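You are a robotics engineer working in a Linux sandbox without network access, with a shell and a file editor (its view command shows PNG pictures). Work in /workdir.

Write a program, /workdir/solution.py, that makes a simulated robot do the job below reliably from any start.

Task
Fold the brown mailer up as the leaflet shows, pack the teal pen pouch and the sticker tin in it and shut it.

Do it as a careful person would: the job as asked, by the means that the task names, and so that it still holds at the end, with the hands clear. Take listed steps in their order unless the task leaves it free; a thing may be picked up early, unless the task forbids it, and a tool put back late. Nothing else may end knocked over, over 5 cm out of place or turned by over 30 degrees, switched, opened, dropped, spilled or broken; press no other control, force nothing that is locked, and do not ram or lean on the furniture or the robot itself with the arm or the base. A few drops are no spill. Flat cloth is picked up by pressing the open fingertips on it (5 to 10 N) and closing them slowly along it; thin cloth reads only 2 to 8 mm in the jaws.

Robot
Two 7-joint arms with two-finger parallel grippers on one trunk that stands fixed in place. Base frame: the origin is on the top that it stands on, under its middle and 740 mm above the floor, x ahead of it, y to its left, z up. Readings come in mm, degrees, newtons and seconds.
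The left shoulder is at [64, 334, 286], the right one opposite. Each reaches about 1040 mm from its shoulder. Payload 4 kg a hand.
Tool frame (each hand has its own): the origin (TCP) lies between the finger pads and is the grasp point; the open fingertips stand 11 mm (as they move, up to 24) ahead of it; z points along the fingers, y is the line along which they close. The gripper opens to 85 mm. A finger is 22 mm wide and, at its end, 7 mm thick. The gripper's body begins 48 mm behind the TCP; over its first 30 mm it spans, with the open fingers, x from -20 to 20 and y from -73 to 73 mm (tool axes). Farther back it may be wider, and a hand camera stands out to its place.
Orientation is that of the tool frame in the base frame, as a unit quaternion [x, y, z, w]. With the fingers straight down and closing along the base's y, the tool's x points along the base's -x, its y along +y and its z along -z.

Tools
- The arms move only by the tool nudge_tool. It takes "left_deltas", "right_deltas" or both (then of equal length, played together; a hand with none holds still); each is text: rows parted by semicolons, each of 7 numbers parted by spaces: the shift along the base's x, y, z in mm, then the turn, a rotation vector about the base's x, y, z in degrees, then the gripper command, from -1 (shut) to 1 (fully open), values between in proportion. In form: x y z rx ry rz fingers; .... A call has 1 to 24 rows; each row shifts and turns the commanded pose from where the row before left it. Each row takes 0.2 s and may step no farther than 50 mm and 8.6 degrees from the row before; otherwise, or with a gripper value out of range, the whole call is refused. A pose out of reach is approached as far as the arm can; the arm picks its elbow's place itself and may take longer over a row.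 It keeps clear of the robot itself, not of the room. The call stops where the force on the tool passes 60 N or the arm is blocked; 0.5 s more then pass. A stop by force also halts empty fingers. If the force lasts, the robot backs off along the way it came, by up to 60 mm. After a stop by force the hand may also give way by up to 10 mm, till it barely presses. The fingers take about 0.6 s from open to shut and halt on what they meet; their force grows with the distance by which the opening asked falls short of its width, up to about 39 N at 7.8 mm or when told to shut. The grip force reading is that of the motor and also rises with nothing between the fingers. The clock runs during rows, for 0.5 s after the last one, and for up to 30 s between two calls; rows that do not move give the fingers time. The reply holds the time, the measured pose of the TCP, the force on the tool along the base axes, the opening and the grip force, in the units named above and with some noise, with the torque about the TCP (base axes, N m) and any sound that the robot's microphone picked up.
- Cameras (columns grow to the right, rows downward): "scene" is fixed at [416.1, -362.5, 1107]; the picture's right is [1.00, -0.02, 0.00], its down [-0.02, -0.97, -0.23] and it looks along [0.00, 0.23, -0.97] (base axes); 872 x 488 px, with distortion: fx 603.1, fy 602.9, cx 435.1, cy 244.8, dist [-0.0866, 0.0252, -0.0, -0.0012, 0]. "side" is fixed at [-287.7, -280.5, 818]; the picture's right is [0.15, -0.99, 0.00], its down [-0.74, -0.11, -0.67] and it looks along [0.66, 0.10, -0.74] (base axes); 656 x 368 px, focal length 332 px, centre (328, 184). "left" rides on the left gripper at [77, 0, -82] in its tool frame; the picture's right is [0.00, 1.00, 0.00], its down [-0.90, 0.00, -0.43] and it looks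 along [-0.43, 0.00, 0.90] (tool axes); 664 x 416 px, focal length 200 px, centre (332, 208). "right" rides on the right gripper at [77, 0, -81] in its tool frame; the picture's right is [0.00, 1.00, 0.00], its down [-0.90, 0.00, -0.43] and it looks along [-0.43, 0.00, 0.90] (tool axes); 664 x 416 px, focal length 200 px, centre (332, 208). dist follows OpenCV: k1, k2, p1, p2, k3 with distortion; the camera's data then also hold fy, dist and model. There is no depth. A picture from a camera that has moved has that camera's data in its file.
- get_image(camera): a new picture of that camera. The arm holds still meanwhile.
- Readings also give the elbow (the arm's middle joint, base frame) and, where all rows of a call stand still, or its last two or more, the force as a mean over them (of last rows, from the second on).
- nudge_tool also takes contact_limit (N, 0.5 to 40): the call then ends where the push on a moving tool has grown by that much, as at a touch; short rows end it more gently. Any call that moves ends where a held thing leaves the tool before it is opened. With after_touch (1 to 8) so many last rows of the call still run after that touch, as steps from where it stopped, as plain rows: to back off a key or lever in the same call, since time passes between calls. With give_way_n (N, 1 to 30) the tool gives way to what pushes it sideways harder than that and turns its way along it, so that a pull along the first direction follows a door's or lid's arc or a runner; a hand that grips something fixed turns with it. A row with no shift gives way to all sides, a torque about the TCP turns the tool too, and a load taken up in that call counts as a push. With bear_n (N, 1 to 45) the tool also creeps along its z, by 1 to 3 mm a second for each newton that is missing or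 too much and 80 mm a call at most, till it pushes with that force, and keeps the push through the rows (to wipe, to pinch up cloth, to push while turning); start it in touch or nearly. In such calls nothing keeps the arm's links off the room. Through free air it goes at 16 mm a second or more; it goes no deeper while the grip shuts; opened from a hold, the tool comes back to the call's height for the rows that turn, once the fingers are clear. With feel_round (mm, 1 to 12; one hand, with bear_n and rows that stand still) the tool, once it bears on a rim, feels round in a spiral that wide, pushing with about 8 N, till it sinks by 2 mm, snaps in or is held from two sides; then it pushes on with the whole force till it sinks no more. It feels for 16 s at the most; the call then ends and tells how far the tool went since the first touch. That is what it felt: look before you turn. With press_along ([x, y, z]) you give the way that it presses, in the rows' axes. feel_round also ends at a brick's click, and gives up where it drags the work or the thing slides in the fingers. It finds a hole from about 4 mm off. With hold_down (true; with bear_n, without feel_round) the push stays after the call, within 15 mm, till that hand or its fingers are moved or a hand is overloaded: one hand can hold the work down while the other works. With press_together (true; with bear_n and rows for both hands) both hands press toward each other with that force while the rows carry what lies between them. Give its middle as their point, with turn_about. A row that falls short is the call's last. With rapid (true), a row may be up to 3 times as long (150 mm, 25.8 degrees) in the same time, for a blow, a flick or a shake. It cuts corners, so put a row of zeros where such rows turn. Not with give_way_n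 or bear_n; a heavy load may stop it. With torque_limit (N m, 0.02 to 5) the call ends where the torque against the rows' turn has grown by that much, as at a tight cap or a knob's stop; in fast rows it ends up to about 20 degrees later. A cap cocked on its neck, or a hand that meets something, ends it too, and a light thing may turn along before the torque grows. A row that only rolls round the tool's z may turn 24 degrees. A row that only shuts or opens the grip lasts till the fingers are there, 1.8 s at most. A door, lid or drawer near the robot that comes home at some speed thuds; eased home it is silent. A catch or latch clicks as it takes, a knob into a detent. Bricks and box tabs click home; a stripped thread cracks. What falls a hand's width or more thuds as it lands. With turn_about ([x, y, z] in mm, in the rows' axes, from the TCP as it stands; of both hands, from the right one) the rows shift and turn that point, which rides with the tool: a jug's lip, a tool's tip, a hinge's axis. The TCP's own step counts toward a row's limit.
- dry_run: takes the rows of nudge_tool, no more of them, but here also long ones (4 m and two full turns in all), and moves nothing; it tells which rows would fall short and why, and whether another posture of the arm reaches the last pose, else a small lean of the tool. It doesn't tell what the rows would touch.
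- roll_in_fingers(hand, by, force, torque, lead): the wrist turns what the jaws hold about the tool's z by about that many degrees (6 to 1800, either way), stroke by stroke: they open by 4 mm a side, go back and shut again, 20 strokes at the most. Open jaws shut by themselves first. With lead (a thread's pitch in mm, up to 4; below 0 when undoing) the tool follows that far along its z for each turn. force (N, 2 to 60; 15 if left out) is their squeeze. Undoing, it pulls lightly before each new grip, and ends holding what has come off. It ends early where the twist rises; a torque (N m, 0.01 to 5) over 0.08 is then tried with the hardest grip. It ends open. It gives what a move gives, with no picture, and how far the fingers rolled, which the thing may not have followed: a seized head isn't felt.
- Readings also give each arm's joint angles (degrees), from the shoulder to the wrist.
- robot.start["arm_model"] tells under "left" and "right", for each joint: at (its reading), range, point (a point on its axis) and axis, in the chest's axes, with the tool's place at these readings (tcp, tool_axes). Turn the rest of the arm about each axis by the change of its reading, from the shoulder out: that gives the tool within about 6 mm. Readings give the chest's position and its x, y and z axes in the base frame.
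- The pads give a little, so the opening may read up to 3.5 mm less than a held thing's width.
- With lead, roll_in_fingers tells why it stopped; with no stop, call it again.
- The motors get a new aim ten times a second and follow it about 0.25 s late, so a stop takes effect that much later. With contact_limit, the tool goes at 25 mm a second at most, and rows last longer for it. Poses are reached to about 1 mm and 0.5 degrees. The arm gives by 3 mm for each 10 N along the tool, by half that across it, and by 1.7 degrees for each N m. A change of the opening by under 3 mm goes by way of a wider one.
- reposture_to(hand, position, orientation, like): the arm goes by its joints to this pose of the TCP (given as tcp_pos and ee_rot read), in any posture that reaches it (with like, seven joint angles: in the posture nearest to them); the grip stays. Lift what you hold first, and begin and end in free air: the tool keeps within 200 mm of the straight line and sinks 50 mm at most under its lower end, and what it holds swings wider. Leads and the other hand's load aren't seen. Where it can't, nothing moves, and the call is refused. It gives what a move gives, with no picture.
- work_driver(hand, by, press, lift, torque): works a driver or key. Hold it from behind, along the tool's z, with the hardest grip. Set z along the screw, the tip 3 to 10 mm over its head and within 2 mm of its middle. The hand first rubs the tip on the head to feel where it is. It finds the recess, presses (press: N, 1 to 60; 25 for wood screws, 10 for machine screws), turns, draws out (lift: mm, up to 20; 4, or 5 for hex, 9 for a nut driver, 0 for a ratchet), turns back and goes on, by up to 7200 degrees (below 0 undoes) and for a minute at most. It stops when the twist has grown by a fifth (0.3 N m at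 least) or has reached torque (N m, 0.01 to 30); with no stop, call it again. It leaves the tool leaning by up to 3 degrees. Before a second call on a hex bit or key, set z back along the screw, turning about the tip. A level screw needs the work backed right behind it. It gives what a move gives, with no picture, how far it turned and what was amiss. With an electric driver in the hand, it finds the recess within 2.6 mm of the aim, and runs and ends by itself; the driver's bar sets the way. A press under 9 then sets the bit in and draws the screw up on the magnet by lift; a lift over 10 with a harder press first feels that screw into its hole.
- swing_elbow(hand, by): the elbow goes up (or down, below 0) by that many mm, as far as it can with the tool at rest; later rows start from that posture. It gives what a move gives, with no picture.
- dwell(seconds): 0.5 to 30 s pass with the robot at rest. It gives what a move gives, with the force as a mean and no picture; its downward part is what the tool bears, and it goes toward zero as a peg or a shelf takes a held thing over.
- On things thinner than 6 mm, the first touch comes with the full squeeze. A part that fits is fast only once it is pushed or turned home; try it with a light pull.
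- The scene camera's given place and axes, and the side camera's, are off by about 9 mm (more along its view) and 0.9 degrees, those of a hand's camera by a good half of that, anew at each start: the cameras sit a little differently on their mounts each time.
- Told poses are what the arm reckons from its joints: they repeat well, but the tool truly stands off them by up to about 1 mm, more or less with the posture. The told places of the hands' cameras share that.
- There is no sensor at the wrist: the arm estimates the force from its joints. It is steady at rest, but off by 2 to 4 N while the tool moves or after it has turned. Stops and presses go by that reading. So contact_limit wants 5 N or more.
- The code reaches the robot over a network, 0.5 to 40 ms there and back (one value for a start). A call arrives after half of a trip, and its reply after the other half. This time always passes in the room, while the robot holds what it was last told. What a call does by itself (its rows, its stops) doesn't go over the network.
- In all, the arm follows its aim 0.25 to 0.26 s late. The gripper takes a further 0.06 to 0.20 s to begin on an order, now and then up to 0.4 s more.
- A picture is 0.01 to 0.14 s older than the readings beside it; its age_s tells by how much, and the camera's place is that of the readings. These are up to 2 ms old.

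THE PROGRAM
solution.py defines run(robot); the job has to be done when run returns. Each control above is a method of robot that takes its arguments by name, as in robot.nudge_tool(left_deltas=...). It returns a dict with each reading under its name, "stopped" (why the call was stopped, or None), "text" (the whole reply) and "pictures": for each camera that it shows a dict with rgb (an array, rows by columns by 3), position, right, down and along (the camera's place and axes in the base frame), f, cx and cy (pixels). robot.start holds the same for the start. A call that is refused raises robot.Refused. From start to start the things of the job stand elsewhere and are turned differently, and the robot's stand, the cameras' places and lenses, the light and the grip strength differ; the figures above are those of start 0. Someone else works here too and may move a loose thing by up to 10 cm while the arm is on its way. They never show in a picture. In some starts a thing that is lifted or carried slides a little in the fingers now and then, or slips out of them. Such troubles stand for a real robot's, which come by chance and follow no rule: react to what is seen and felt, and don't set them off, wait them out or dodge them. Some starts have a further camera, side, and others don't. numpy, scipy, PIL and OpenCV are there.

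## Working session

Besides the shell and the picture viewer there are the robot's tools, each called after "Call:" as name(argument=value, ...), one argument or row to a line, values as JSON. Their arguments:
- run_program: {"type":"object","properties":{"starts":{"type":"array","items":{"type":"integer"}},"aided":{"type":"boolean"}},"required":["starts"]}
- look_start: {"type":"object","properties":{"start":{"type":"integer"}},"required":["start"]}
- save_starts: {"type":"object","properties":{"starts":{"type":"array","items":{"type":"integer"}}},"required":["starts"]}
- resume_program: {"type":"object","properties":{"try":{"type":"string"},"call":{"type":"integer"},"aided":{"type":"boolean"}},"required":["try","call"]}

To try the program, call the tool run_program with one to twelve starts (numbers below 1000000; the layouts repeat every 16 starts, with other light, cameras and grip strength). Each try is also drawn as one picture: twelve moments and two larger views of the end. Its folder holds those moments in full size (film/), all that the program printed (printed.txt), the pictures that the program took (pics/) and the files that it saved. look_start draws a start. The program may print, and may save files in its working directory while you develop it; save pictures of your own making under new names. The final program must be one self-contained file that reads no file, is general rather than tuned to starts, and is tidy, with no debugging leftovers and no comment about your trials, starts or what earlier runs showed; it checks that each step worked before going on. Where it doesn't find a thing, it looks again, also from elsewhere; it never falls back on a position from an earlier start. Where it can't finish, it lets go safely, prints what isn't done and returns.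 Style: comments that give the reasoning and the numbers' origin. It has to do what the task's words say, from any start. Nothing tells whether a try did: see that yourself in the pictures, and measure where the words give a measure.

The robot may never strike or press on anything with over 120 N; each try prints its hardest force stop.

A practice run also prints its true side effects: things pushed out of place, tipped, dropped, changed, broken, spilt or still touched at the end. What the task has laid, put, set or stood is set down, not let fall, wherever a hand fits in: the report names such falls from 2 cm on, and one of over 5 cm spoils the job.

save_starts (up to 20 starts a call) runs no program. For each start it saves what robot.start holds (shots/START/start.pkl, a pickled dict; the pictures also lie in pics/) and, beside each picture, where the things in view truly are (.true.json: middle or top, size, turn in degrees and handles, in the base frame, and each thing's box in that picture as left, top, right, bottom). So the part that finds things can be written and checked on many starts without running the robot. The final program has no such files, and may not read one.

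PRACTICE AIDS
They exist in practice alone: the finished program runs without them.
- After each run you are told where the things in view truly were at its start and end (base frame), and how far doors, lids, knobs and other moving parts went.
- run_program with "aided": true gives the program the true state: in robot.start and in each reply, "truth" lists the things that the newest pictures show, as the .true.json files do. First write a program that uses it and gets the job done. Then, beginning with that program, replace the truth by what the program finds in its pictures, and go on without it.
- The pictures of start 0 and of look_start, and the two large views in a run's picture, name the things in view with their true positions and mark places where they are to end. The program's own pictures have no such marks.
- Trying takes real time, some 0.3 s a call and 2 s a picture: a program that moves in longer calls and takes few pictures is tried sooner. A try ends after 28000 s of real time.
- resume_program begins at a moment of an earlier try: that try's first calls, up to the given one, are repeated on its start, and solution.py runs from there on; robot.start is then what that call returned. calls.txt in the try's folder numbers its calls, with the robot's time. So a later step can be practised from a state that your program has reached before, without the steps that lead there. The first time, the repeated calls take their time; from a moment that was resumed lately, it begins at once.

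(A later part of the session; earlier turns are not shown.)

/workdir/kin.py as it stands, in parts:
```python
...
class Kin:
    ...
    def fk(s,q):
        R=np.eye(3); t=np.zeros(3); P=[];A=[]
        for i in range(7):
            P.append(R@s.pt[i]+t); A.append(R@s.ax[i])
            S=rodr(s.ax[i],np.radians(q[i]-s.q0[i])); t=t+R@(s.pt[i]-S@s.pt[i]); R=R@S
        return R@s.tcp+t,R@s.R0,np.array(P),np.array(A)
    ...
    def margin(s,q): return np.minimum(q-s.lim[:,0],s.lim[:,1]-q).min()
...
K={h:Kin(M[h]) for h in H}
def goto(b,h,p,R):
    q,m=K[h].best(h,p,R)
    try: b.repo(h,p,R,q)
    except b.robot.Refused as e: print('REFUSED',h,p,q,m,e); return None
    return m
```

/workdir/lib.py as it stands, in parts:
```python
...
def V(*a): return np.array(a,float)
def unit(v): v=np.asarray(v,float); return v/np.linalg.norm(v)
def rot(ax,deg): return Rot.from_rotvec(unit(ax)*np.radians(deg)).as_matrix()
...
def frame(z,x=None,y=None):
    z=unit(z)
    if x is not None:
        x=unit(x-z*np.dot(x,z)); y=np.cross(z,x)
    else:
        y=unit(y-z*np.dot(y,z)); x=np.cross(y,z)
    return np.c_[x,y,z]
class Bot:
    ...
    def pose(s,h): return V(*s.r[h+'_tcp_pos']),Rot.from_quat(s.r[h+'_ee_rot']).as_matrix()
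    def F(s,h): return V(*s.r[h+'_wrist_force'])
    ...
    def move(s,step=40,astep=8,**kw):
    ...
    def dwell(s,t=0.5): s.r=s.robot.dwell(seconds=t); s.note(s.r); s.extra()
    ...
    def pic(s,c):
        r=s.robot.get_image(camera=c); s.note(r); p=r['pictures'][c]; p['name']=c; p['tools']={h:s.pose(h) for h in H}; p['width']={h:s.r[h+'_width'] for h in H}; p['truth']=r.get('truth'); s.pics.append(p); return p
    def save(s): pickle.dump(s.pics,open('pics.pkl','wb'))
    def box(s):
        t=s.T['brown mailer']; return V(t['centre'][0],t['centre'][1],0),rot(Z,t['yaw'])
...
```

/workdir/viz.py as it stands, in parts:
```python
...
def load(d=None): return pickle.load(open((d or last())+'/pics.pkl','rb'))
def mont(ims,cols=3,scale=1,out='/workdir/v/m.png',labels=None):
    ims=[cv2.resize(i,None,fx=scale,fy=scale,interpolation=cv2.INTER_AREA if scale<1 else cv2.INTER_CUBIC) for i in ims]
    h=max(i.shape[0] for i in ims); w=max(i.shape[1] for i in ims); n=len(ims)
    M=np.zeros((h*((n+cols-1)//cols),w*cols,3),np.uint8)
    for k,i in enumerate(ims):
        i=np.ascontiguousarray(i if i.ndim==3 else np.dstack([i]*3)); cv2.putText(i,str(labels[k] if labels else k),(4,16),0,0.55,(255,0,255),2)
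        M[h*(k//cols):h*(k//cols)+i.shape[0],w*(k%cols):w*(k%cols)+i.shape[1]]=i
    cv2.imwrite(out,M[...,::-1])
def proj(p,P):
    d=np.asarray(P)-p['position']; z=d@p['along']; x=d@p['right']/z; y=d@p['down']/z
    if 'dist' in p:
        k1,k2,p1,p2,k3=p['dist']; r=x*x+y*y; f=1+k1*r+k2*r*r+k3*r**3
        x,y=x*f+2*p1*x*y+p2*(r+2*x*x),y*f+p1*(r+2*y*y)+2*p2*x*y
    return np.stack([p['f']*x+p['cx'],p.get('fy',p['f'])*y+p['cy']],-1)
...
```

View /workdir/v/m.png

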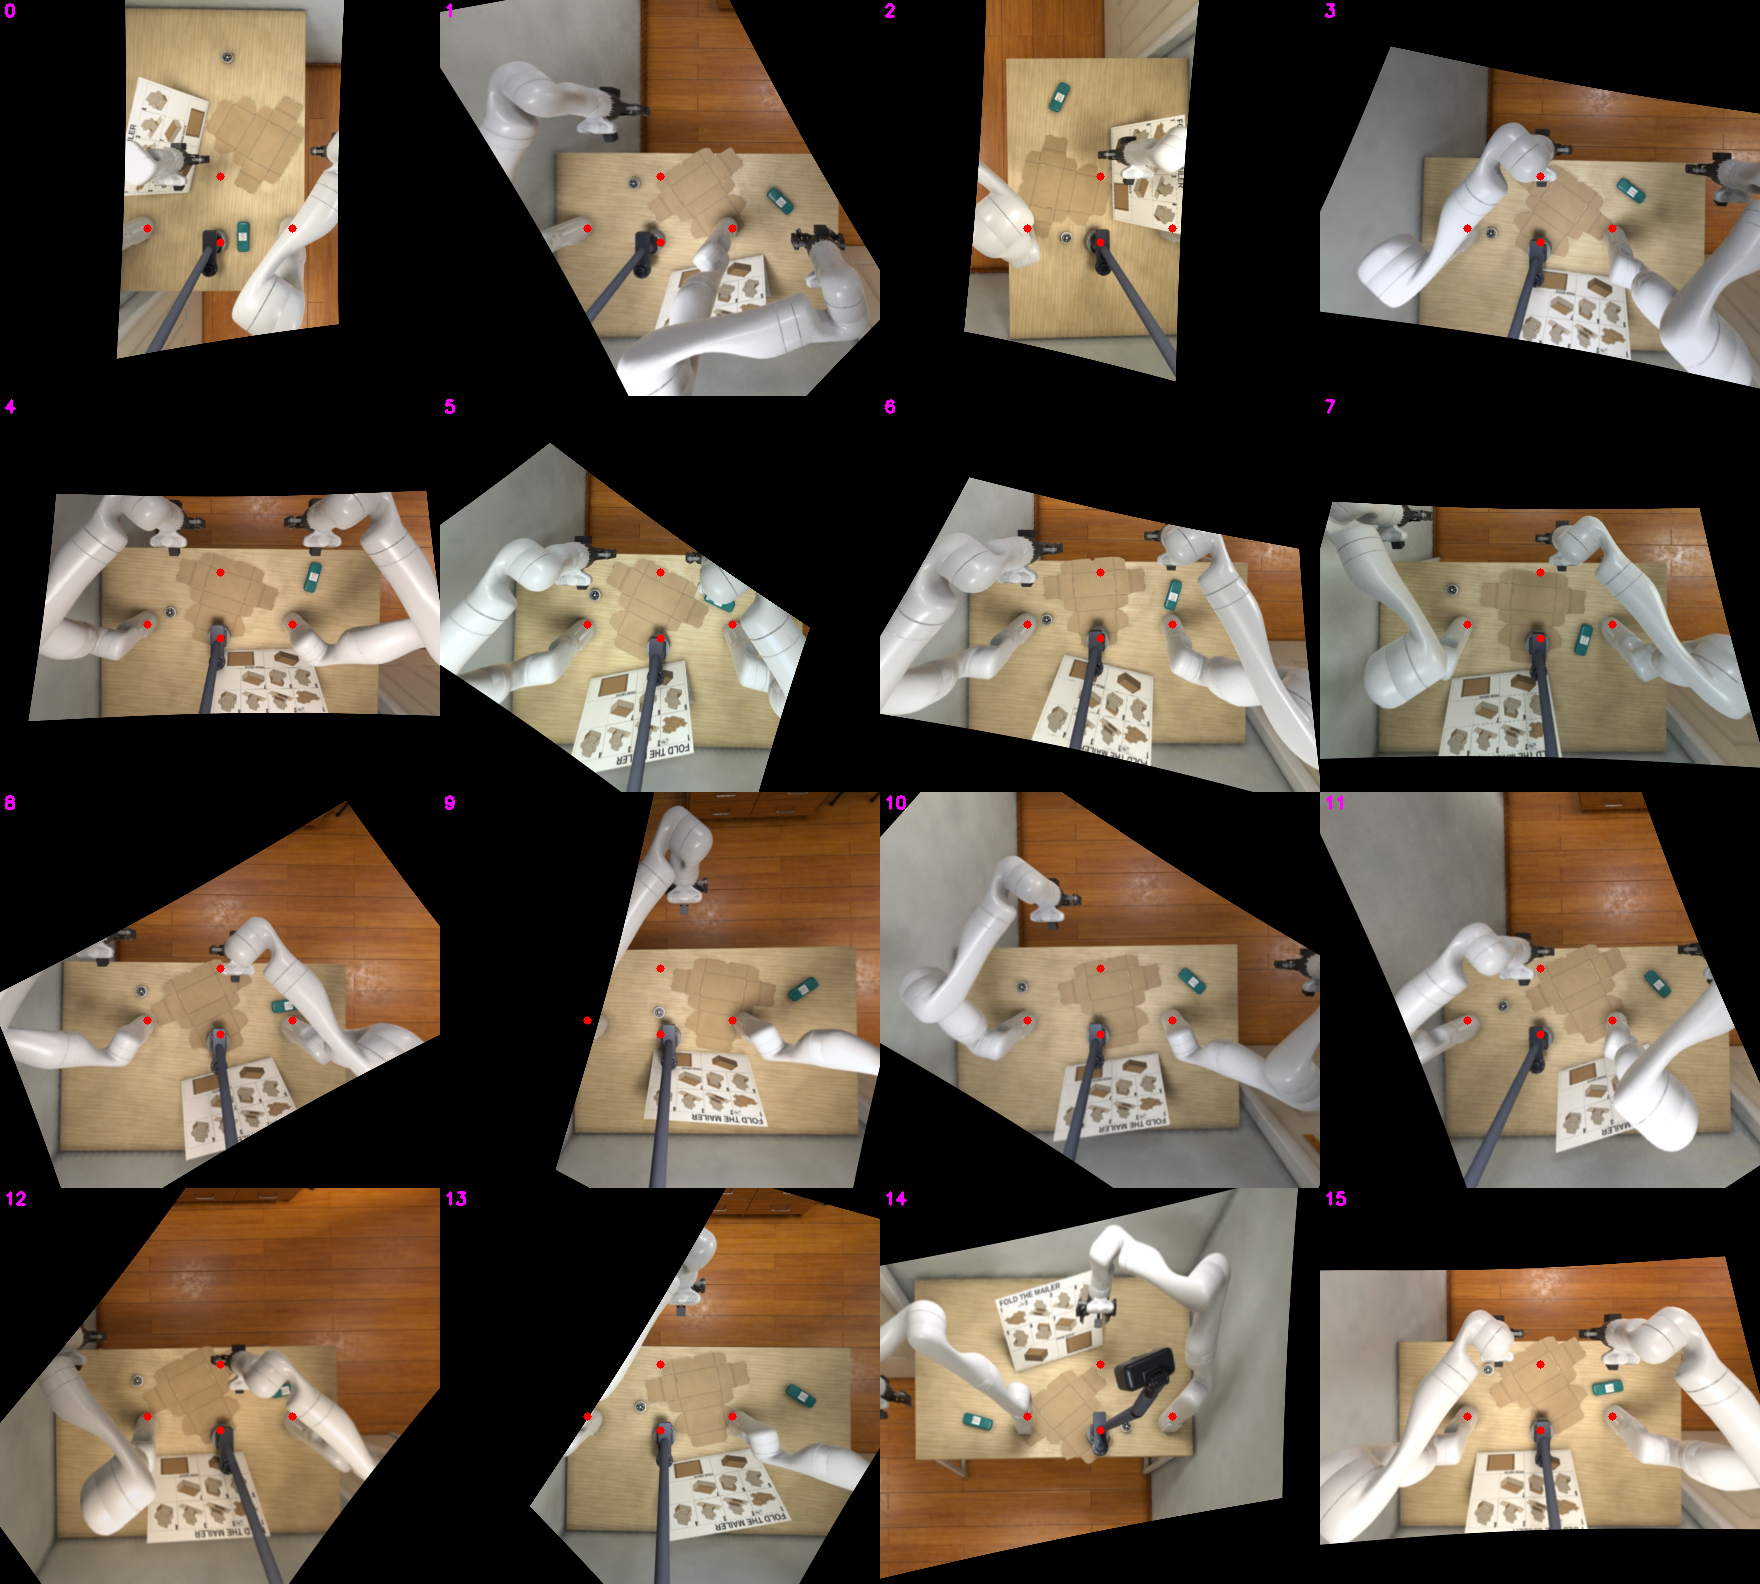

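```bash
cd /workdir
cat > t1.py <<'E'
from viz import *
from lib import *
P=load('runs/006_start4'); s=2.6
a,d=np.meshgrid(np.arange(-90,120,1/s),np.arange(230,-10,-1/s))
ims=[]
for i,ax in ((0,0),(1,1),(4,1)):
    p,R=P[i]['tools']['right']
    W=p+a[...,None]*R[:,ax]+(24-d)[...,None]*R[:,2]
    q=proj(P[i],W).astype(np.float32)
    im=cv2.remap(P[i]['rgb'],q[...,0],q[...,1],cv2.INTER_CUBIC); im=(255*(im/255)**0.5).astype(np.uint8)
    for u in range(-80,120,20):
        for v in range(0,230,20): cv2.circle(im,(int((u+90)*s),int((230-v)*s)),2 if u==0 or v%100==0 else 1,(255,0,0),-1)
    ims.append(im)
mont(ims,3)
E
python3 t1.py
```

```text
(no output)
```

View /workdir/v/m.png

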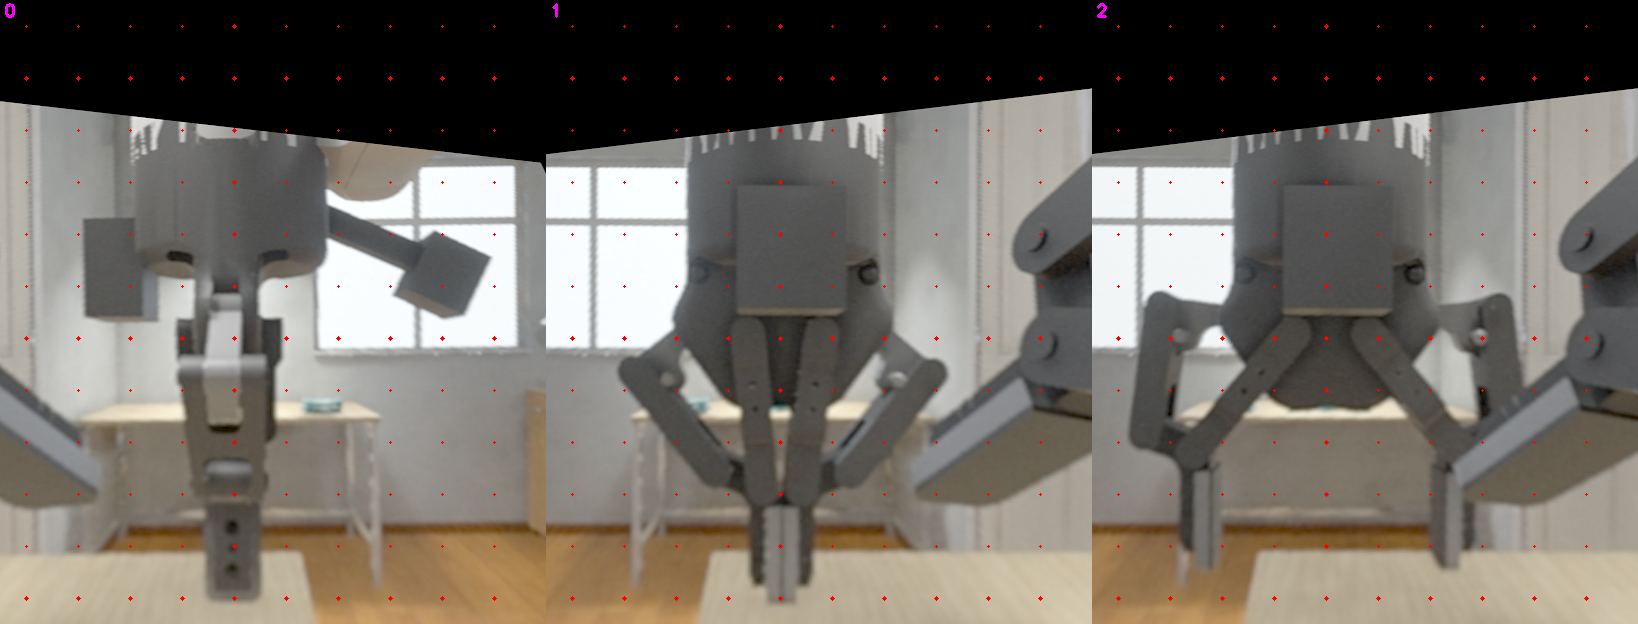

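```bash
cd /workdir
cat > dev.py <<'E'
from kin import *
def tipz(w): return 24-57.15*(0.9954-np.sqrt(1-((w/2-5.5)/57.15)**2))
sd=lambda a:np.sin(np.radians(a)); cd=lambda a:np.cos(np.radians(a))
HS={1:'left',-1:'right'}
class Dev(Bot):
    def setbox(s,c=None,yaw=None):
        if c is None: s.c,s.B=s.box()
        else: s.c,s.B=V(c[0],c[1],0),rot(Z,yaw)
    def fine(s):
        "box pose from all true pivots"
        ref={'back wall':(0,56.6),'front wall':(0,-56.6),'left outer wall':(-98.3,0),'right outer wall':(98.3,0)}
        s.T={}; s.pic('scene'); s.pics.pop(); s.pic('left'); s.pics.pop(); t=s.T['brown mailer']
        A=[(0,0)]+[ref[k] for k in ref if k in s.T]; Bp=[t['centre'][:2]]+[s.T[k]['pivot'][:2] for k in ref if k in s.T]
        A=np.array(A)@[1,1j]; Bp=np.array(Bp)@[1,1j]; r=((Bp-Bp.mean())*np.conj(A-A.mean())).sum()+1e4*np.exp(1j*np.radians(t['yaw'])); r/=abs(r); c=Bp.mean()-r*A.mean()
        s.setbox((c.real,c.imag),np.degrees(np.angle(r))); print('box %.1f %.1f %.1f'%(c.real,c.imag,np.degrees(np.angle(r))))
    def P(s,u,v,z,lu=0,lv=0,cam=-90,w=0,off=(0,0,0)):
        "tip centre (+off in tool axes) at u,v,z; leaning lu toward +u, lv toward +v; camera toward angle cam in box"
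        R=s.B@rot(X,-lv)@rot(Y,lu)@frame(-Z,x=V(cd(cam),sd(cam),0))
        return (s.c+s.B@V(u,v,z)-R@(V(0,0,tipz(w))+V(*off)),R,w/42.5-1)
    def loc(s,h):
        p,R=s.pose(h); return s.B.T@(p+R@V(0,0,tipz(min(85,s.r[h+'_width'])))-s.c)
    def swivel(s,h):
        t,R,P,A=K[h].fk(s.r[h+'_joint angles']); d=unit(P[5]-P[1]); e=P[3]-P[1]; n=unit(np.cross(Z,d)); return np.degrees(np.arctan2(e@n,e@np.cross(d,n)))
    def st(s,t,*hs):
        print(t,*['%s%s F%s w%.0f m%.0f sw%.0f'%(h[0],s.loc(h),np.round(s.B.T@s.F(h)).astype(int),s.r[h+'_width'],K[h].margin(V(*s.r[h+'_joint angles'])),s.swivel(h)) for h in hs],s.ang())
    def ang(s):
        t=s.T['brown mailer']; old=getattr(s,'old',{}); new={n:t['now'] for n,t in s.T.items() if 'now' in t}; out=[]
        nm=lambda n:''.join(w[0] for w in n.split()) if ' ' in n else n
        for n,a in new.items():
            if abs(a-old.get(n,0))>1.4: out.append('%s=%.0f'%(nm(n),a)); old[n]=a
        k='%g,%g,%g y%g t%g '%(*t['centre'],t['yaw'],t['tilt'])
        if old.get('b')!=k: out.append(k); old['b']=k
        s.old=old; return ' '.join(out)
    def go(s,h,*way,**kw): return s.move(**{h:list(way)},**kw)
    def up(s,h,dz=60): s.go(h,(s.cmd[h][0]+dz*Z,))
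    def press(s,h,pose,depth=10):
        p,R,g=pose; s.go(h,(V(p[0],p[1],max(p[2]+12,s.cmd[h][0][2])),R,g),(p+12*Z,R,g)); s.go(h,(p-depth*Z,R,g),step=5)
    def pics_(s,*cs):
        for c in cs or ('scene','left','right'): s.pic(c)
E
cat > steps.py <<'E'
from dev import *
def home(b):
    for s,h in HS.items(): goto(b,h,V(380,s*200,200),frame(-Z,x=X))
def drag(b):
    b.fine(); b.press('right',b.P(0,0,3,w=85),6); b.st('press','right')
    b.setbox((300,0),90); p,R,g=b.P(0,0,-3,w=85); b.go('right',(p,R,g),step=10,astep=3); b.st('drag','right'); b.up('right',100); b.go('right',b.P(-150,-50,120))
def back_ear(b,s):
    A,B=HS[s],HS[-s]; P=b.P
    b.move(**{A:[P(s*165,83,80,lv=-8)],B:[P(-s*75,83,80,lv=-8)]})
    b.press(B,P(-s*75,83,3,lv=-8),9)
    k=dict(lv=-3,off=(0,s*7,0)); r=47.5
    b.go(A,P(s*152,83,12,**k),P(s*152,83,1.4,**k)); b.go(A,P(s*(95+r),83,1.4,**k),step=3); b.st('push',A,B)
    b.go(A,*[P(s*(95+r*cd(a)),83,1.4+r*sd(a),**k) for a in range(6,43,6)]); b.st('arc',A)
    b.go(A,P(s*115,83,36,**k),P(s*95,83,36,**k),step=8); b.st('up',A)
    b.go(A,*[P(s*(95+36*cd(a)),83,3+36*sd(a),**k) for a in range(100,171,10)],step=8); b.st('over',A); b.pic(A)
    b.go(A,P(s*70,83,50,**k),P(s*110,83,80,**k)); b.up(B,80); b.st('rel',A)
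def front_wall(b,s=1):
    A,B=HS[s],HS[-s]; P=b.P
    b.go(A,P(s*150,-60,90),P(s*30,-140,60))
    b.press(B,P(-s*10,75,3,lv=12,w=85),9)
    k=dict(off=(-11,0,0)); r=58.5; u=s*26
    b.go(A,P(u,-124,12,**k),P(u,-124,1.2,**k)); b.go(A,P(u,-56.6-r,1.2,**k),step=3); b.st('push',A,B)
    b.go(A,*[P(u,-56.6-r*cd(a),1.2+r*sd(a),**k) for a in range(5,36,5)],P(u,-96,38,**k),P(u,-85,40,**k),P(u,-65,45,**k),step=8); b.st('arc',A)
    b.go(A,*[P(u,-56.6-50*cd(a)-1.5*sd(a),1.5+50*sd(a)-1.5*cd(a),lv=-min(25,a-80),**k) for a in range(90,141,10)],step=8); b.st('over',A); b.pic('scene')
    b.dwell(20); b.st('held',A)
    b.go(A,P(u,-50,55,lv=-25,**k),P(u,-90,70,lv=-25,**k),step=15); b.st('rel',A)
    b.up(B,80)
E
cat > solution.py <<'E'
import sys; sys.path.insert(0,'/workdir')
from steps import *
def run(robot):
    b=Dev(robot); home(b); drag(b); b.fine(); back_ear(b,1); back_ear(b,-1); b.fine(); front_wall(b); b.pics_(); b.save()
E
python3 -c "
from dev import *
print(frame(-Z,x=V(0,-1,0)))"
```

```text
[[ 0. -1. -0.]
 [-1.  0. -0.]
 [ 0.  0. -1.]]
```

Call:
run_program(
  starts=[4],
  aided=true,
)

```text
start 4: the program ran to its end; ended at 95 s after 49 calls; force stops 0; side effects: none; picture: runs/012_start4/film.png
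truly, at the start (base frame, mm): brown mailer middle [227.0, -31.0, 2.0], turned 73.0 degrees; teal pen pouch middle [267.0, -419.0, 11.0], turned 74.0 degrees; brown mailer inside top [223.0, -30.0, 3.0], turned 73.0 degrees; sticker tin middle [101.0, 224.0, 9.0], turned -22.0 degrees; brown mailer right front ear middle [345.0, 58.0, 2.0], turned to -0.0 degrees (shut 90.0, open 0.0); brown mailer right wall top middle [275.0, 127.0, 2.0], turned to 0.0 degrees (shut 90.0, open 0.0); brown mailer right inner wall middle [285.0, 159.0, 2.0], turned to 0.0 degrees (shut 90.0, open 0.0); brown mailer right outer wall middle [265.0, 93.0, 2.0], turned to -0.0 degrees (shut 90.0, open 0.0); brown mailer front wall middle [311.0, -57.0, 2.0], turned to 0.0 degrees (shut 90.0, open 0.0); brown mailer left front ear middle [275.0, -171.0, 2.0], turned to -0.0 degrees (shut 90.0, open 0.0); brown mailer right back ear middle [179.0, 109.0, 2.0], turned to 0.0 degrees (shut 90.0, open 0.0); brown mailer left inner wall middle [170.0, -222.0, 2.0], turned to 0.0 degrees (shut 90.0, open 0.0); brown mailer left wall top middle [179.0, -189.0, 2.0], turned to 0.0 degrees (shut 90.0, open 0.0); brown mailer left outer wall middle [190.0, -156.0, 2.0], turned to -0.0 degrees (shut 90.0, open 0.0)
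truly, at the end (base frame, mm): brown mailer middle [276.0, -16.0, 2.0], turned 81.0 degrees; teal pen pouch middle [267.0, -419.0, 11.0], turned 74.0 degrees; brown mailer inside top [272.0, -16.0, 3.0], turned 81.0 degrees; sticker tin middle [101.0, 224.0, 9.0], turned -22.0 degrees; brown mailer front wall middle [338.0, -26.0, 32.0], turned to 79.9 degrees (shut 90.0, open 0.0); brown mailer back wall middle [189.0, -2.0, 2.0], turned to 0.0 degrees (shut 90.0, open 0.0); brown mailer right front ear middle [357.0, 92.0, 31.0], turned to -0.4 degrees (shut 90.0, open 0.0); brown mailer lid middle [104.0, 12.0, 2.0], turned to 0.0 degrees (shut 90.0, open 0.0); brown mailer left back ear middle [171.0, -120.0, 2.0], turned to 0.5 degrees (shut 90.0, open 0.0); brown mailer right back ear middle [210.0, 116.0, 2.0], turned to 0.1 degrees (shut 90.0, open 0.0); brown mailer left front ear middle [318.0, -145.0, 31.0], turned to -0.4 degrees (shut 90.0, open 0.0); brown mailer left outer wall middle [255.0, -144.0, 2.0], turned to 0.0 degrees (shut 90.0, open 0.0); brown mailer left lid wing middle [86.0, -97.0, 2.0], turned to 0.2 degrees (shut 90.0, open 0.0); brown mailer right outer wall middle [298.0, 112.0, 2.0], turned to 0.0 degrees (shut 90.0, open 0.0); brown mailer right lid wing middle [122.0, 121.0, 2.0], turned to 0.2 degrees (shut 90.0, open 0.0); brown mailer left wall top middle [250.0, -179.0, 2.0], turned to 0.0 degrees (shut 90.0, open 0.0)
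truly, parts that move: brown mailer right front ear turns from 90 (shut) to 0 (open) degrees: -0 at the start, -0.4 to 0.5 on the way, -0.4 at the end; brown mailer right wall top turns from 90 (shut) to 0 (open) degrees: 0 at the start, 0 to 0 on the way, -0 at the end; brown mailer right inner wall turns from 90 (shut) to 0 (open) degrees: 0 at the start, 0 to 0 on the way, -0 at the end; brown mailer right outer wall turns from 90 (shut) to 0 (open) degrees: -0 at the start, -0 to 0.8 on the way, 0 at the end; brown mailer front wall turns from 90 (shut) to 0 (open) degrees: 0 at the start, 0 to 134.6 on the way, 79.9 at the end; brown mailer left front ear turns from 90 (shut) to 0 (open) degrees: -0 at the start, -0.4 to 0.5 on the way, -0.4 at the end; brown mailer right back ear turns from 90 (shut) to 0 (open) degrees: 0 at the start, -0.1 to 0.5 on the way, 0.1 at the end; brown mailer left inner wall turns from 90 (shut) to 0 (open) degrees: 0 at the start, 0 to 0 on the way, -0 at the end
box 227.2 -31.1 73.0
press r[-0.2 -0.   2.8] F[-1  0 14] w86 m19 sw-8 227,-31,2 y73 t0 
drag r[0.9 2.1 0. ] F[1 3 7] w88 m32 sw-15 279,-18,2 y80 t0 
box 280.0 -18.0 80.0
push l[150.6  82.6   3.1] F[ 7 -2  4] w0 m5 sw6 r[-74.9  83.    3.8] F[ 0  2 29] w0 m11 sw-13 280,-18,2 y80 t0 
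arc l[137.   82.7  33.6] F[ 5 -2  0] w0 m7 sw7 
up l[101.9  82.7  36.2] F[ 6 -3  0] w0 m12 sw8 
over l[66.3 83.6  9.6] F[ 6 -1  0] w0 m15 sw7 
rel l[116.6  83.5  79.8] F[ 4 -3  0] w0 m13 sw8 
   >> right hand out of reach, approached as far as the arm can : row 1 (row 1: joint 4 at its end (1 is at the shoulder); short by 7.0 mm and 1.0 degrees)
STOP right hand out of reach, approached as far as the arm can
   >> right hand out of reach, approached as far as the arm can : row 7 (row 7: joint 4 at its end (1 is at the shoulder); short by 4.0 mm and 0.0 degrees)
STOP right hand out of reach, approached as far as the arm can
push r[-156.7   82.6   36.8] F[ 0 -2  0] w0 m-0 sw-65 l[74.9 82.4  4.3] F[ 7  2 29] w0 m17 sw10 
   >> right hand out of reach, approached as far as the arm can : row 1 (row 1: joint 4 at its end (1 is at the shoulder); short by 21.0 mm and 2.0 degrees)
STOP right hand out of reach, approached as far as the arm can
arc r[-153.    82.    27.1] F[ 0 -1  0] w0 m0 sw-69 
up r[-101.6   83.1   36.2] F[ 0 -3 -1] w0 m8 sw-67 
over r[-66.1  82.9   9. ] F[ 0 -1 -2] w0 m12 sw-66 
rel r[-117.    82.6   79.6] F[3 0 0] w0 m8 sw-68 
box 279.9 -18.0 80.0
push l[  25.8 -131.     3.6] F[  5 -10  -2] w0 m48 sw10 r[-8.9 74.4  4.6] F[-1 -3 27] w86 m12 sw-57 280,-18,2 y80 t1 
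arc l[ 27.9 -89.3  59.2] F[ 11 -17  22] w0 m42 sw9 fw=66 276,-16,2 y81 t0 
over l[ 25.9 -30.2  32.3] F[ 5 -4  5] w0 m54 sw18 fw=134
held l[ 25.9 -30.2  32.2] F[ 4 -3  5] w0 m54 sw18 
rel l[  26.  -100.5   65.4] F[ 5 -1  0] w0 m40 sw18 fw=80
```

```bash
cd /workdir; ./pr; python3 viz.py all 3 0.7
```

```text
(no output)
```

View /workdir/v/m.png

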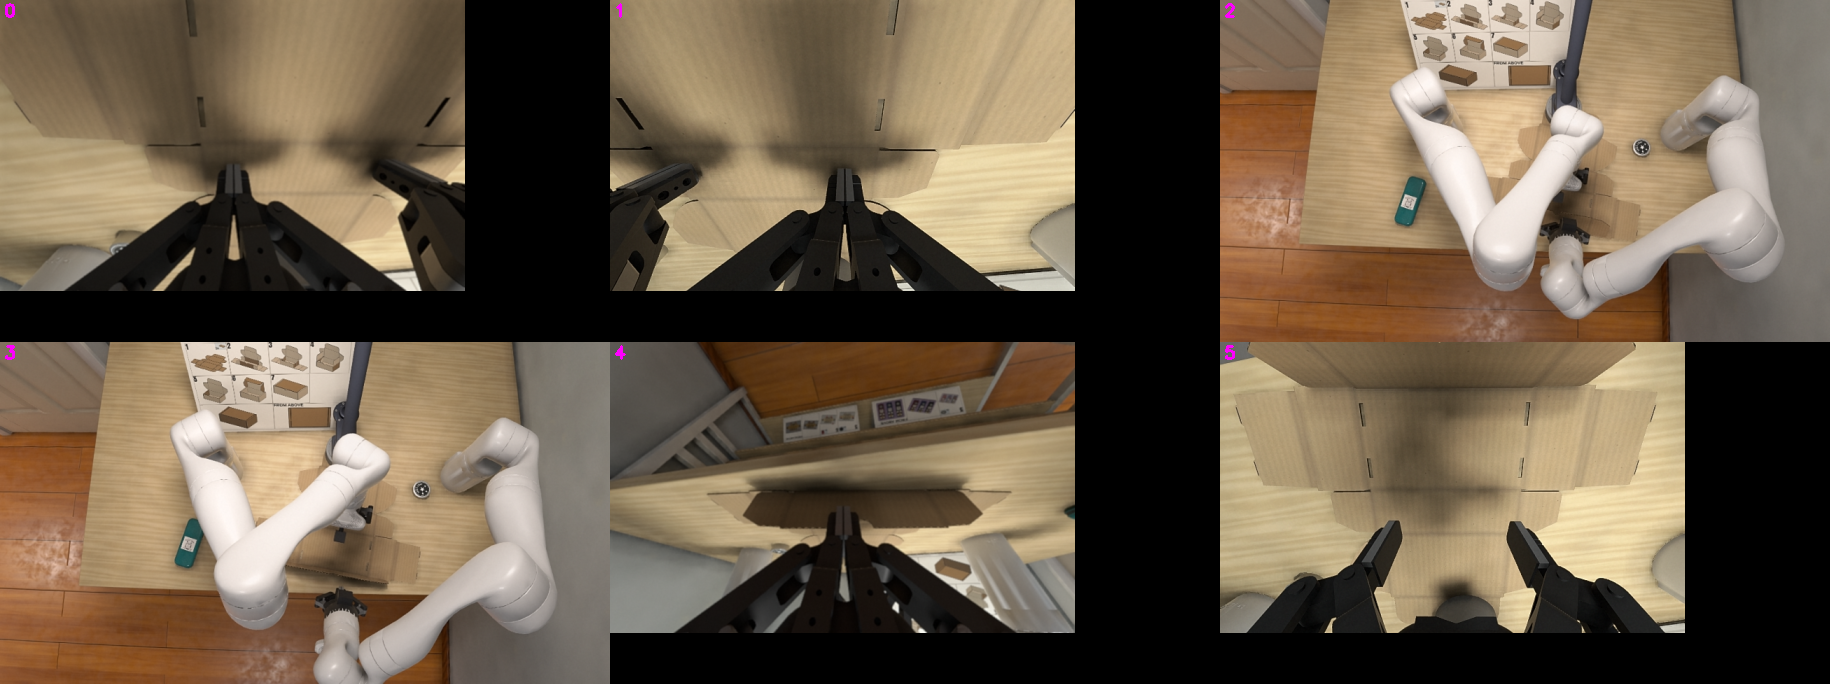

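```bash
cd /workdir
cat > steps.py <<'E'
from dev import *
def home(b):
    for s,h in HS.items(): goto(b,h,V(380,s*200,200),frame(-Z,x=V(1,s,0)))
own=lambda s:-90+s*90
def drag(b,c=(290,0),yaw=90):
    b.fine(); f=lambda z:{h:[b.P(s*130,-10,z,cam=-90+s*45,lv=-5)] for s,h in HS.items()}
    b.move(**f(20)); b.move(**f(-1),step=5); b.st('press','left','right')
    b.setbox(c,yaw); b.move(**f(-1),step=100,astep=1); b.st('drag','left','right'); b.move(**f(90))
def back_ear(b,s):
    A,B=HS[s],HS[-s]; P=b.P
    k=dict(lv=-10,off=(-11,0,0),cam=own(s)); r=46; kb=dict(lv=-10,cam=own(-s))
    b.move(**{A:[P(s*152,80,80,**k)],B:[P(-s*70,80,80,**kb)]})
    b.press(B,P(-s*70,80,4,**kb),9)
    b.go(A,P(s*152,82,12,**k),P(s*152,82,1.8,**k)); b.st('down',A); b.go(A,P(s*(95+r),82,1.8,**k),step=3); b.st('push',A,B)
    b.go(A,*[P(s*(95+r*cd(a)),82,1.8+r*sd(a),**k) for a in range(6,37,6)],P(s*128,82,30,**k)); b.st('arc',A)
    b.go(A,P(s*115,82,30,**k),P(s*95,82,33,**k),step=8); b.st('up',A)
    b.go(A,*[P(s*(95+36*cd(a)),82,3+36*sd(a),**k) for a in range(100,171,10)],step=8); b.st('over',A); b.pic(A)
    b.go(A,P(s*70,82,50,**k),P(s*110,82,80,**k)); b.up(B,80); b.st('rel',A)
def front_wall(b,s=1):
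    A,B=HS[s],HS[-s]; P=b.P
    b.go(A,P(s*150,-60,90),P(s*30,-140,60))
    b.go(B,P(-s*10,40,90,lv=5,w=85)); b.press(B,P(-s*10,40,3,lv=5,w=85),9)
    k=dict(off=(-11,0,0)); r=58.5; u=s*26
    b.go(A,P(u,-124,12,**k),P(u,-124,0.8,**k)); b.st('down',A); b.go(A,P(u,-56.6-r,0.8,**k),step=3); b.st('push',A,B)
    b.go(A,*[P(u,-56.6-r*cd(a),0.8+r*sd(a),lv=-a*0.7,**k) for a in range(5,36,5)],P(u,-90,34,lv=-25,**k),P(u,-65,40,lv=-25,**k),step=8); b.st('arc',A)
    b.go(A,*[P(u,-56.6-50*cd(a)-1.5*sd(a),1.5+50*sd(a)-1.5*cd(a),lv=-25,**k) for a in range(90,141,10)],step=8); b.st('over',A)
    b.dwell(20); b.st('held',A)
    b.go(A,P(u,-50,55,lv=-25,**k),P(u,-90,70,lv=-25,**k),step=15); b.st('rel',A)
    b.up(B,90); b.go(A,P(s*120,-100,100))
def front_ear(b,s):
    A,B=HS[s],HS[-s]; P=b.P; kb=dict(lu=-s*5,cam=own(-s),w=60)
    k=lambda w:dict(cam=own(s),w=w,off=(0,s*w/2,0))   # point on pad of the finger toward +v
    b.move(**{A:[P(s*135,-85,100,**k(85))],B:[P(-s*60,5,90,**kb)]})
    b.press(B,P(-s*60,5,4,**kb),9)
    k=lambda w:dict(cam=own(s),w=w,off=(0,-s*w/2,0))
    b.go(A,P(s*130,-85,100,**k(85)),P(s*130,-85,32,**k(85))); b.st('down',A,B)
    b.go(A,P(s*130,-60,32,**k(85)),P(s*125,-40,32,**k(85)),P(s*110,-28,32,**k(70)),step=10); b.st('90',A); b.pic(A)
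    b.go(A,P(s*80,-33,32,**k(50)),P(s*68,-40,32,**k(35)),step=6); b.st('135',A)
    b.go(A,*[P(s*66,-65+w,32,**k(w)) for w in (30,25,20,15,10,6,6,6)],step=6); b.st('pinch',A); b.pic(A)
    b.go(A,*[P(s*66,-68+w,32,**k(w)) for w in (15,30,45,60,75,85)]);  b.st('open',A)
    b.up(A,70); b.up(B,90); b.st('rel')
E
cat > solution.py <<'E'
import sys; sys.path.insert(0,'/workdir')
from steps import *
def run(robot):
    b=Dev(robot); home(b); drag(b); b.fine(); back_ear(b,1); back_ear(b,-1); b.fine(); front_wall(b); b.fine(); front_ear(b,1); front_ear(b,-1); b.pics_(); b.save()
E
```

```text
(no output)
```

Call:
run_program(
  starts=[4],
  aided=true,
)

```text
start 4: the program ran to its end; ended at 142 s after 76 calls; force stops 1, the hardest at 60 N; side effects: none; picture: runs/013_start4/film.png
truly, at the start (base frame, mm): brown mailer middle [227.0, -31.0, 2.0], turned 73.0 degrees; teal pen pouch middle [267.0, -419.0, 11.0], turned 74.0 degrees; brown mailer inside top [223.0, -30.0, 3.0], turned 73.0 degrees; sticker tin middle [101.0, 224.0, 9.0], turned -22.0 degrees; brown mailer right front ear middle [345.0, 58.0, 2.0], turned to -0.0 degrees (shut 90.0, open 0.0); brown mailer right wall top middle [275.0, 127.0, 2.0], turned to 0.0 degrees (shut 90.0, open 0.0); brown mailer right inner wall middle [285.0, 159.0, 2.0], turned to 0.0 degrees (shut 90.0, open 0.0); brown mailer right outer wall middle [265.0, 93.0, 2.0], turned to -0.0 degrees (shut 90.0, open 0.0); brown mailer front wall middle [311.0, -57.0, 2.0], turned to 0.0 degrees (shut 90.0, open 0.0); brown mailer left front ear middle [275.0, -171.0, 2.0], turned to -0.0 degrees (shut 90.0, open 0.0); brown mailer right back ear middle [179.0, 109.0, 2.0], turned to 0.0 degrees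 (shut 90.0, open 0.0); brown mailer left inner wall middle [170.0, -222.0, 2.0], turned to 0.0 degrees (shut 90.0, open 0.0); brown mailer left wall top middle [179.0, -189.0, 2.0], turned to 0.0 degrees (shut 90.0, open 0.0); brown mailer left outer wall middle [190.0, -156.0, 2.0], turned to -0.0 degrees (shut 90.0, open 0.0)
truly, at the end (base frame, mm): brown mailer middle [271.0, -13.0, 2.0], turned 86.0 degrees; teal pen pouch middle [267.0, -419.0, 11.0], turned 74.0 degrees; brown mailer inside top [267.0, -13.0, 3.0], turned 86.0 degrees; sticker tin middle [101.0, 224.0, 9.0], turned -22.0 degrees; brown mailer right outer wall middle [279.0, 116.0, 2.0], turned to 0.1 degrees (shut 90.0, open 0.0); brown mailer right back ear middle [192.0, 108.0, 15.0], turned to 32.0 degrees (shut 90.0, open 0.0); brown mailer left outer wall middle [263.0, -143.0, 2.0], turned to 0.1 degrees (shut 90.0, open 0.0); brown mailer left front ear middle [350.0, -138.0, 2.0], turned to 0.0 degrees (shut 90.0, open 0.0); brown mailer right wall top middle [281.0, 151.0, 2.0], turned to 0.3 degrees (shut 90.0, open 0.0); brown mailer back wall middle [183.0, -8.0, 2.0], turned to 0.0 degrees (shut 90.0, open 0.0); brown mailer right front ear middle [365.0, 101.0, 2.0], turned to 0.0 degrees (shut 90.0, open 0.0); brown mailer left wall top middle [261.0, -178.0, 2.0], turned to 0.6 degrees (shut 90.0, open 0.0); brown mailer front wall middle [359.0, -19.0, 2.0], turned to 0.1 degrees (shut 90.0, open 0.0); brown mailer left back ear middle [177.0, -128.0, 2.0], turned to 0.1 degrees (shut 90.0, open 0.0); brown mailer right inner wall middle [283.0, 185.0, 2.0], turned to -0.0 degrees (shut 90.0, open 0.0); brown mailer left inner wall middle [259.0, -212.0, 2.0], turned to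 -0.0 degrees (shut 90.0, open 0.0)
truly, parts that move: brown mailer right front ear turns from 90 (shut) to 0 (open) degrees: -0 at the start, -0 to -0 on the way, 0 at the end; brown mailer right wall top turns from 90 (shut) to 0 (open) degrees: 0 at the start, 0 to 0.4 on the way, 0.3 at the end; brown mailer right inner wall turns from 90 (shut) to 0 (open) degrees: 0 at the start, 0 to 0 on the way, -0 at the end; brown mailer right outer wall turns from 90 (shut) to 0 (open) degrees: -0 at the start, -0.1 to 0.4 on the way, 0.1 at the end; brown mailer front wall turns from 90 (shut) to 0 (open) degrees: 0 at the start, -0.1 to 0.5 on the way, 0.1 at the end; brown mailer left front ear turns from 90 (shut) to 0 (open) degrees: -0 at the start, -0 to 0.1 on the way, 0 at the end; brown mailer right back ear turns from 90 (shut) to 0 (open) degrees: 0 at the start, 0 to 35.7 on the way, 32 at the end; brown mailer left inner wall turns from 90 (shut) to 0 (open) degrees: 0 at the start, 0 to 0 on the way, -0 at the end
box 227.2 -31.1 73.0
press l[130.1 -10.    3.4] F[ 5  0 12] w0 m20 sw7 r[-130.2  -10.1    3. ] F[ 1 -2 15] w0 m-0 sw-19 227,-31,2 y73 t0 
drag l[126.8 -10.2   3.7] F[-3  0 13] w0 m18 sw5 r[-129.7   -9.8    3. ] F[ 1  5 10] w0 m19 sw-30 275,-8,2 y85 t0 
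box 275.4 -8.0 85.0
down l[163.5  82.5   1.9] F[ 4 -1  1] w0 m6 sw4 
push l[157.8  82.6   2.1] F[16 -2  1] w0 m7 sw4 r[-70.3  79.7   2.6] F[-2  0 22] w0 m14 sw-11 
arc l[147.   83.9  32.8] F[21 -3 10] w0 m9 sw2 rbe=36
STOP stopped in row 5 (left hand): the force on the tool passed its limit at 60 N (the readings are from after the stop); the commanded pose is now the measured one
up l[115.3  85.8  49.3] F[ 4 -2  2] w0 m13 sw2 rbe=32 274,-14,2 y86 t0 
over l[70.9 81.4 10.6] F[ 4 -2  1] w0 m17 sw3 
rel l[120.7  81.8  80.6] F[ 4 -2 -1] w0 m14 sw1 
down r[-170.1   82.4    9.4] F[ 1 -1  0] w0 m0 sw-9 
push r[-158.9   82.4    9.6] F[-2 -3 -1] w0 m2 sw-9 l[70.  79.2  3.4] F[ 6 -1 20] w0 m17 sw3 
arc r[-145.6   82.4   38.2] F[-1 -1 -2] w0 m5 sw-9 
up r[-112.8   82.    40.4] F[ 0 -1  2] w0 m10 sw-9 
over r[-77.3  82.6  16.6] F[ 0 -1  0] w0 m14 sw-10 
rel r[-127.5   82.3   87.6] F[ 2 -2 -1] w0 m11 sw-7 
box 273.6 -14.0 85.8
down l[  25.3 -134.5    1.9] F[ 5 -3  0] w0 m46 sw11 
push l[  25.8 -129.     2.8] F[ 5 -7  0] w0 m45 sw11 r[-16.1  41.5   3.9] F[2 1 7] w86 m18 sw-11 272,-14,2 y86 t0 
arc l[ 25.2 -74.7  36.5] F[ 3 -4  0] w0 m51 sw21 271,-13,2 y86 t0 
over l[ 25.1 -28.8  31.1] F[ 5 -2  2] w0 m52 sw21 
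held l[ 25.2 -29.3  31.5] F[ 4 -2  2] w0 m52 sw21 
rel l[  25.3 -100.2   67. ] F[ 5 -2  2] w0 m44 sw20 
box 271.2 -13.4 86.4
down l[ 129.5 -127.5   34.1] F[ 3 -1  0] w85 m32 sw-1 r[-67.    5.7   3.9] F[1 0 4] w60 m11 sw-5 
90 l[109.2 -63.6  33.8] F[ 3 -2  1] w70 m24 sw-1 
135 l[ 67.4 -57.7  33.5] F[ 3 -1  0] w35 m29 sw-2 
pinch l[ 65.2 -62.7  33.8] F[ 4 -1  1] w6 m30 sw-1 
open l[ 64.8 -25.9  33.9] F[ 3 -1  0] w85 m24 sw-1 
rel 
down r[-136.8 -126.6   39.1] F[ 0 -1 -1] w85 m26 sw-6 l[58.8  3.8  4.1] F[ 7  0 19] w62 m17 sw2 
90 r[-117.5  -61.7   40.3] F[ 1 -2  0] w70 m18 sw-5 
135 r[-75.2 -56.6  39.5] F[1 0 0] w35 m23 sw-5 
pinch r[-73.5 -61.1  39.3] F[ 0 -1  1] w6 m24 sw-5 
open r[-73.2 -24.4  39.1] F[ 1 -1  1] w85 m19 sw-5 271,-14,2 y86 t0 
STOP stopped in row 3 (left hand): the held thing left the tool; the commanded pose is now the measured one
rel 271,-13,2 y86 t0
```

```bash
cd /workdir; ./pr; python3 viz.py all 3 0.7
```

```text
(no output)
```

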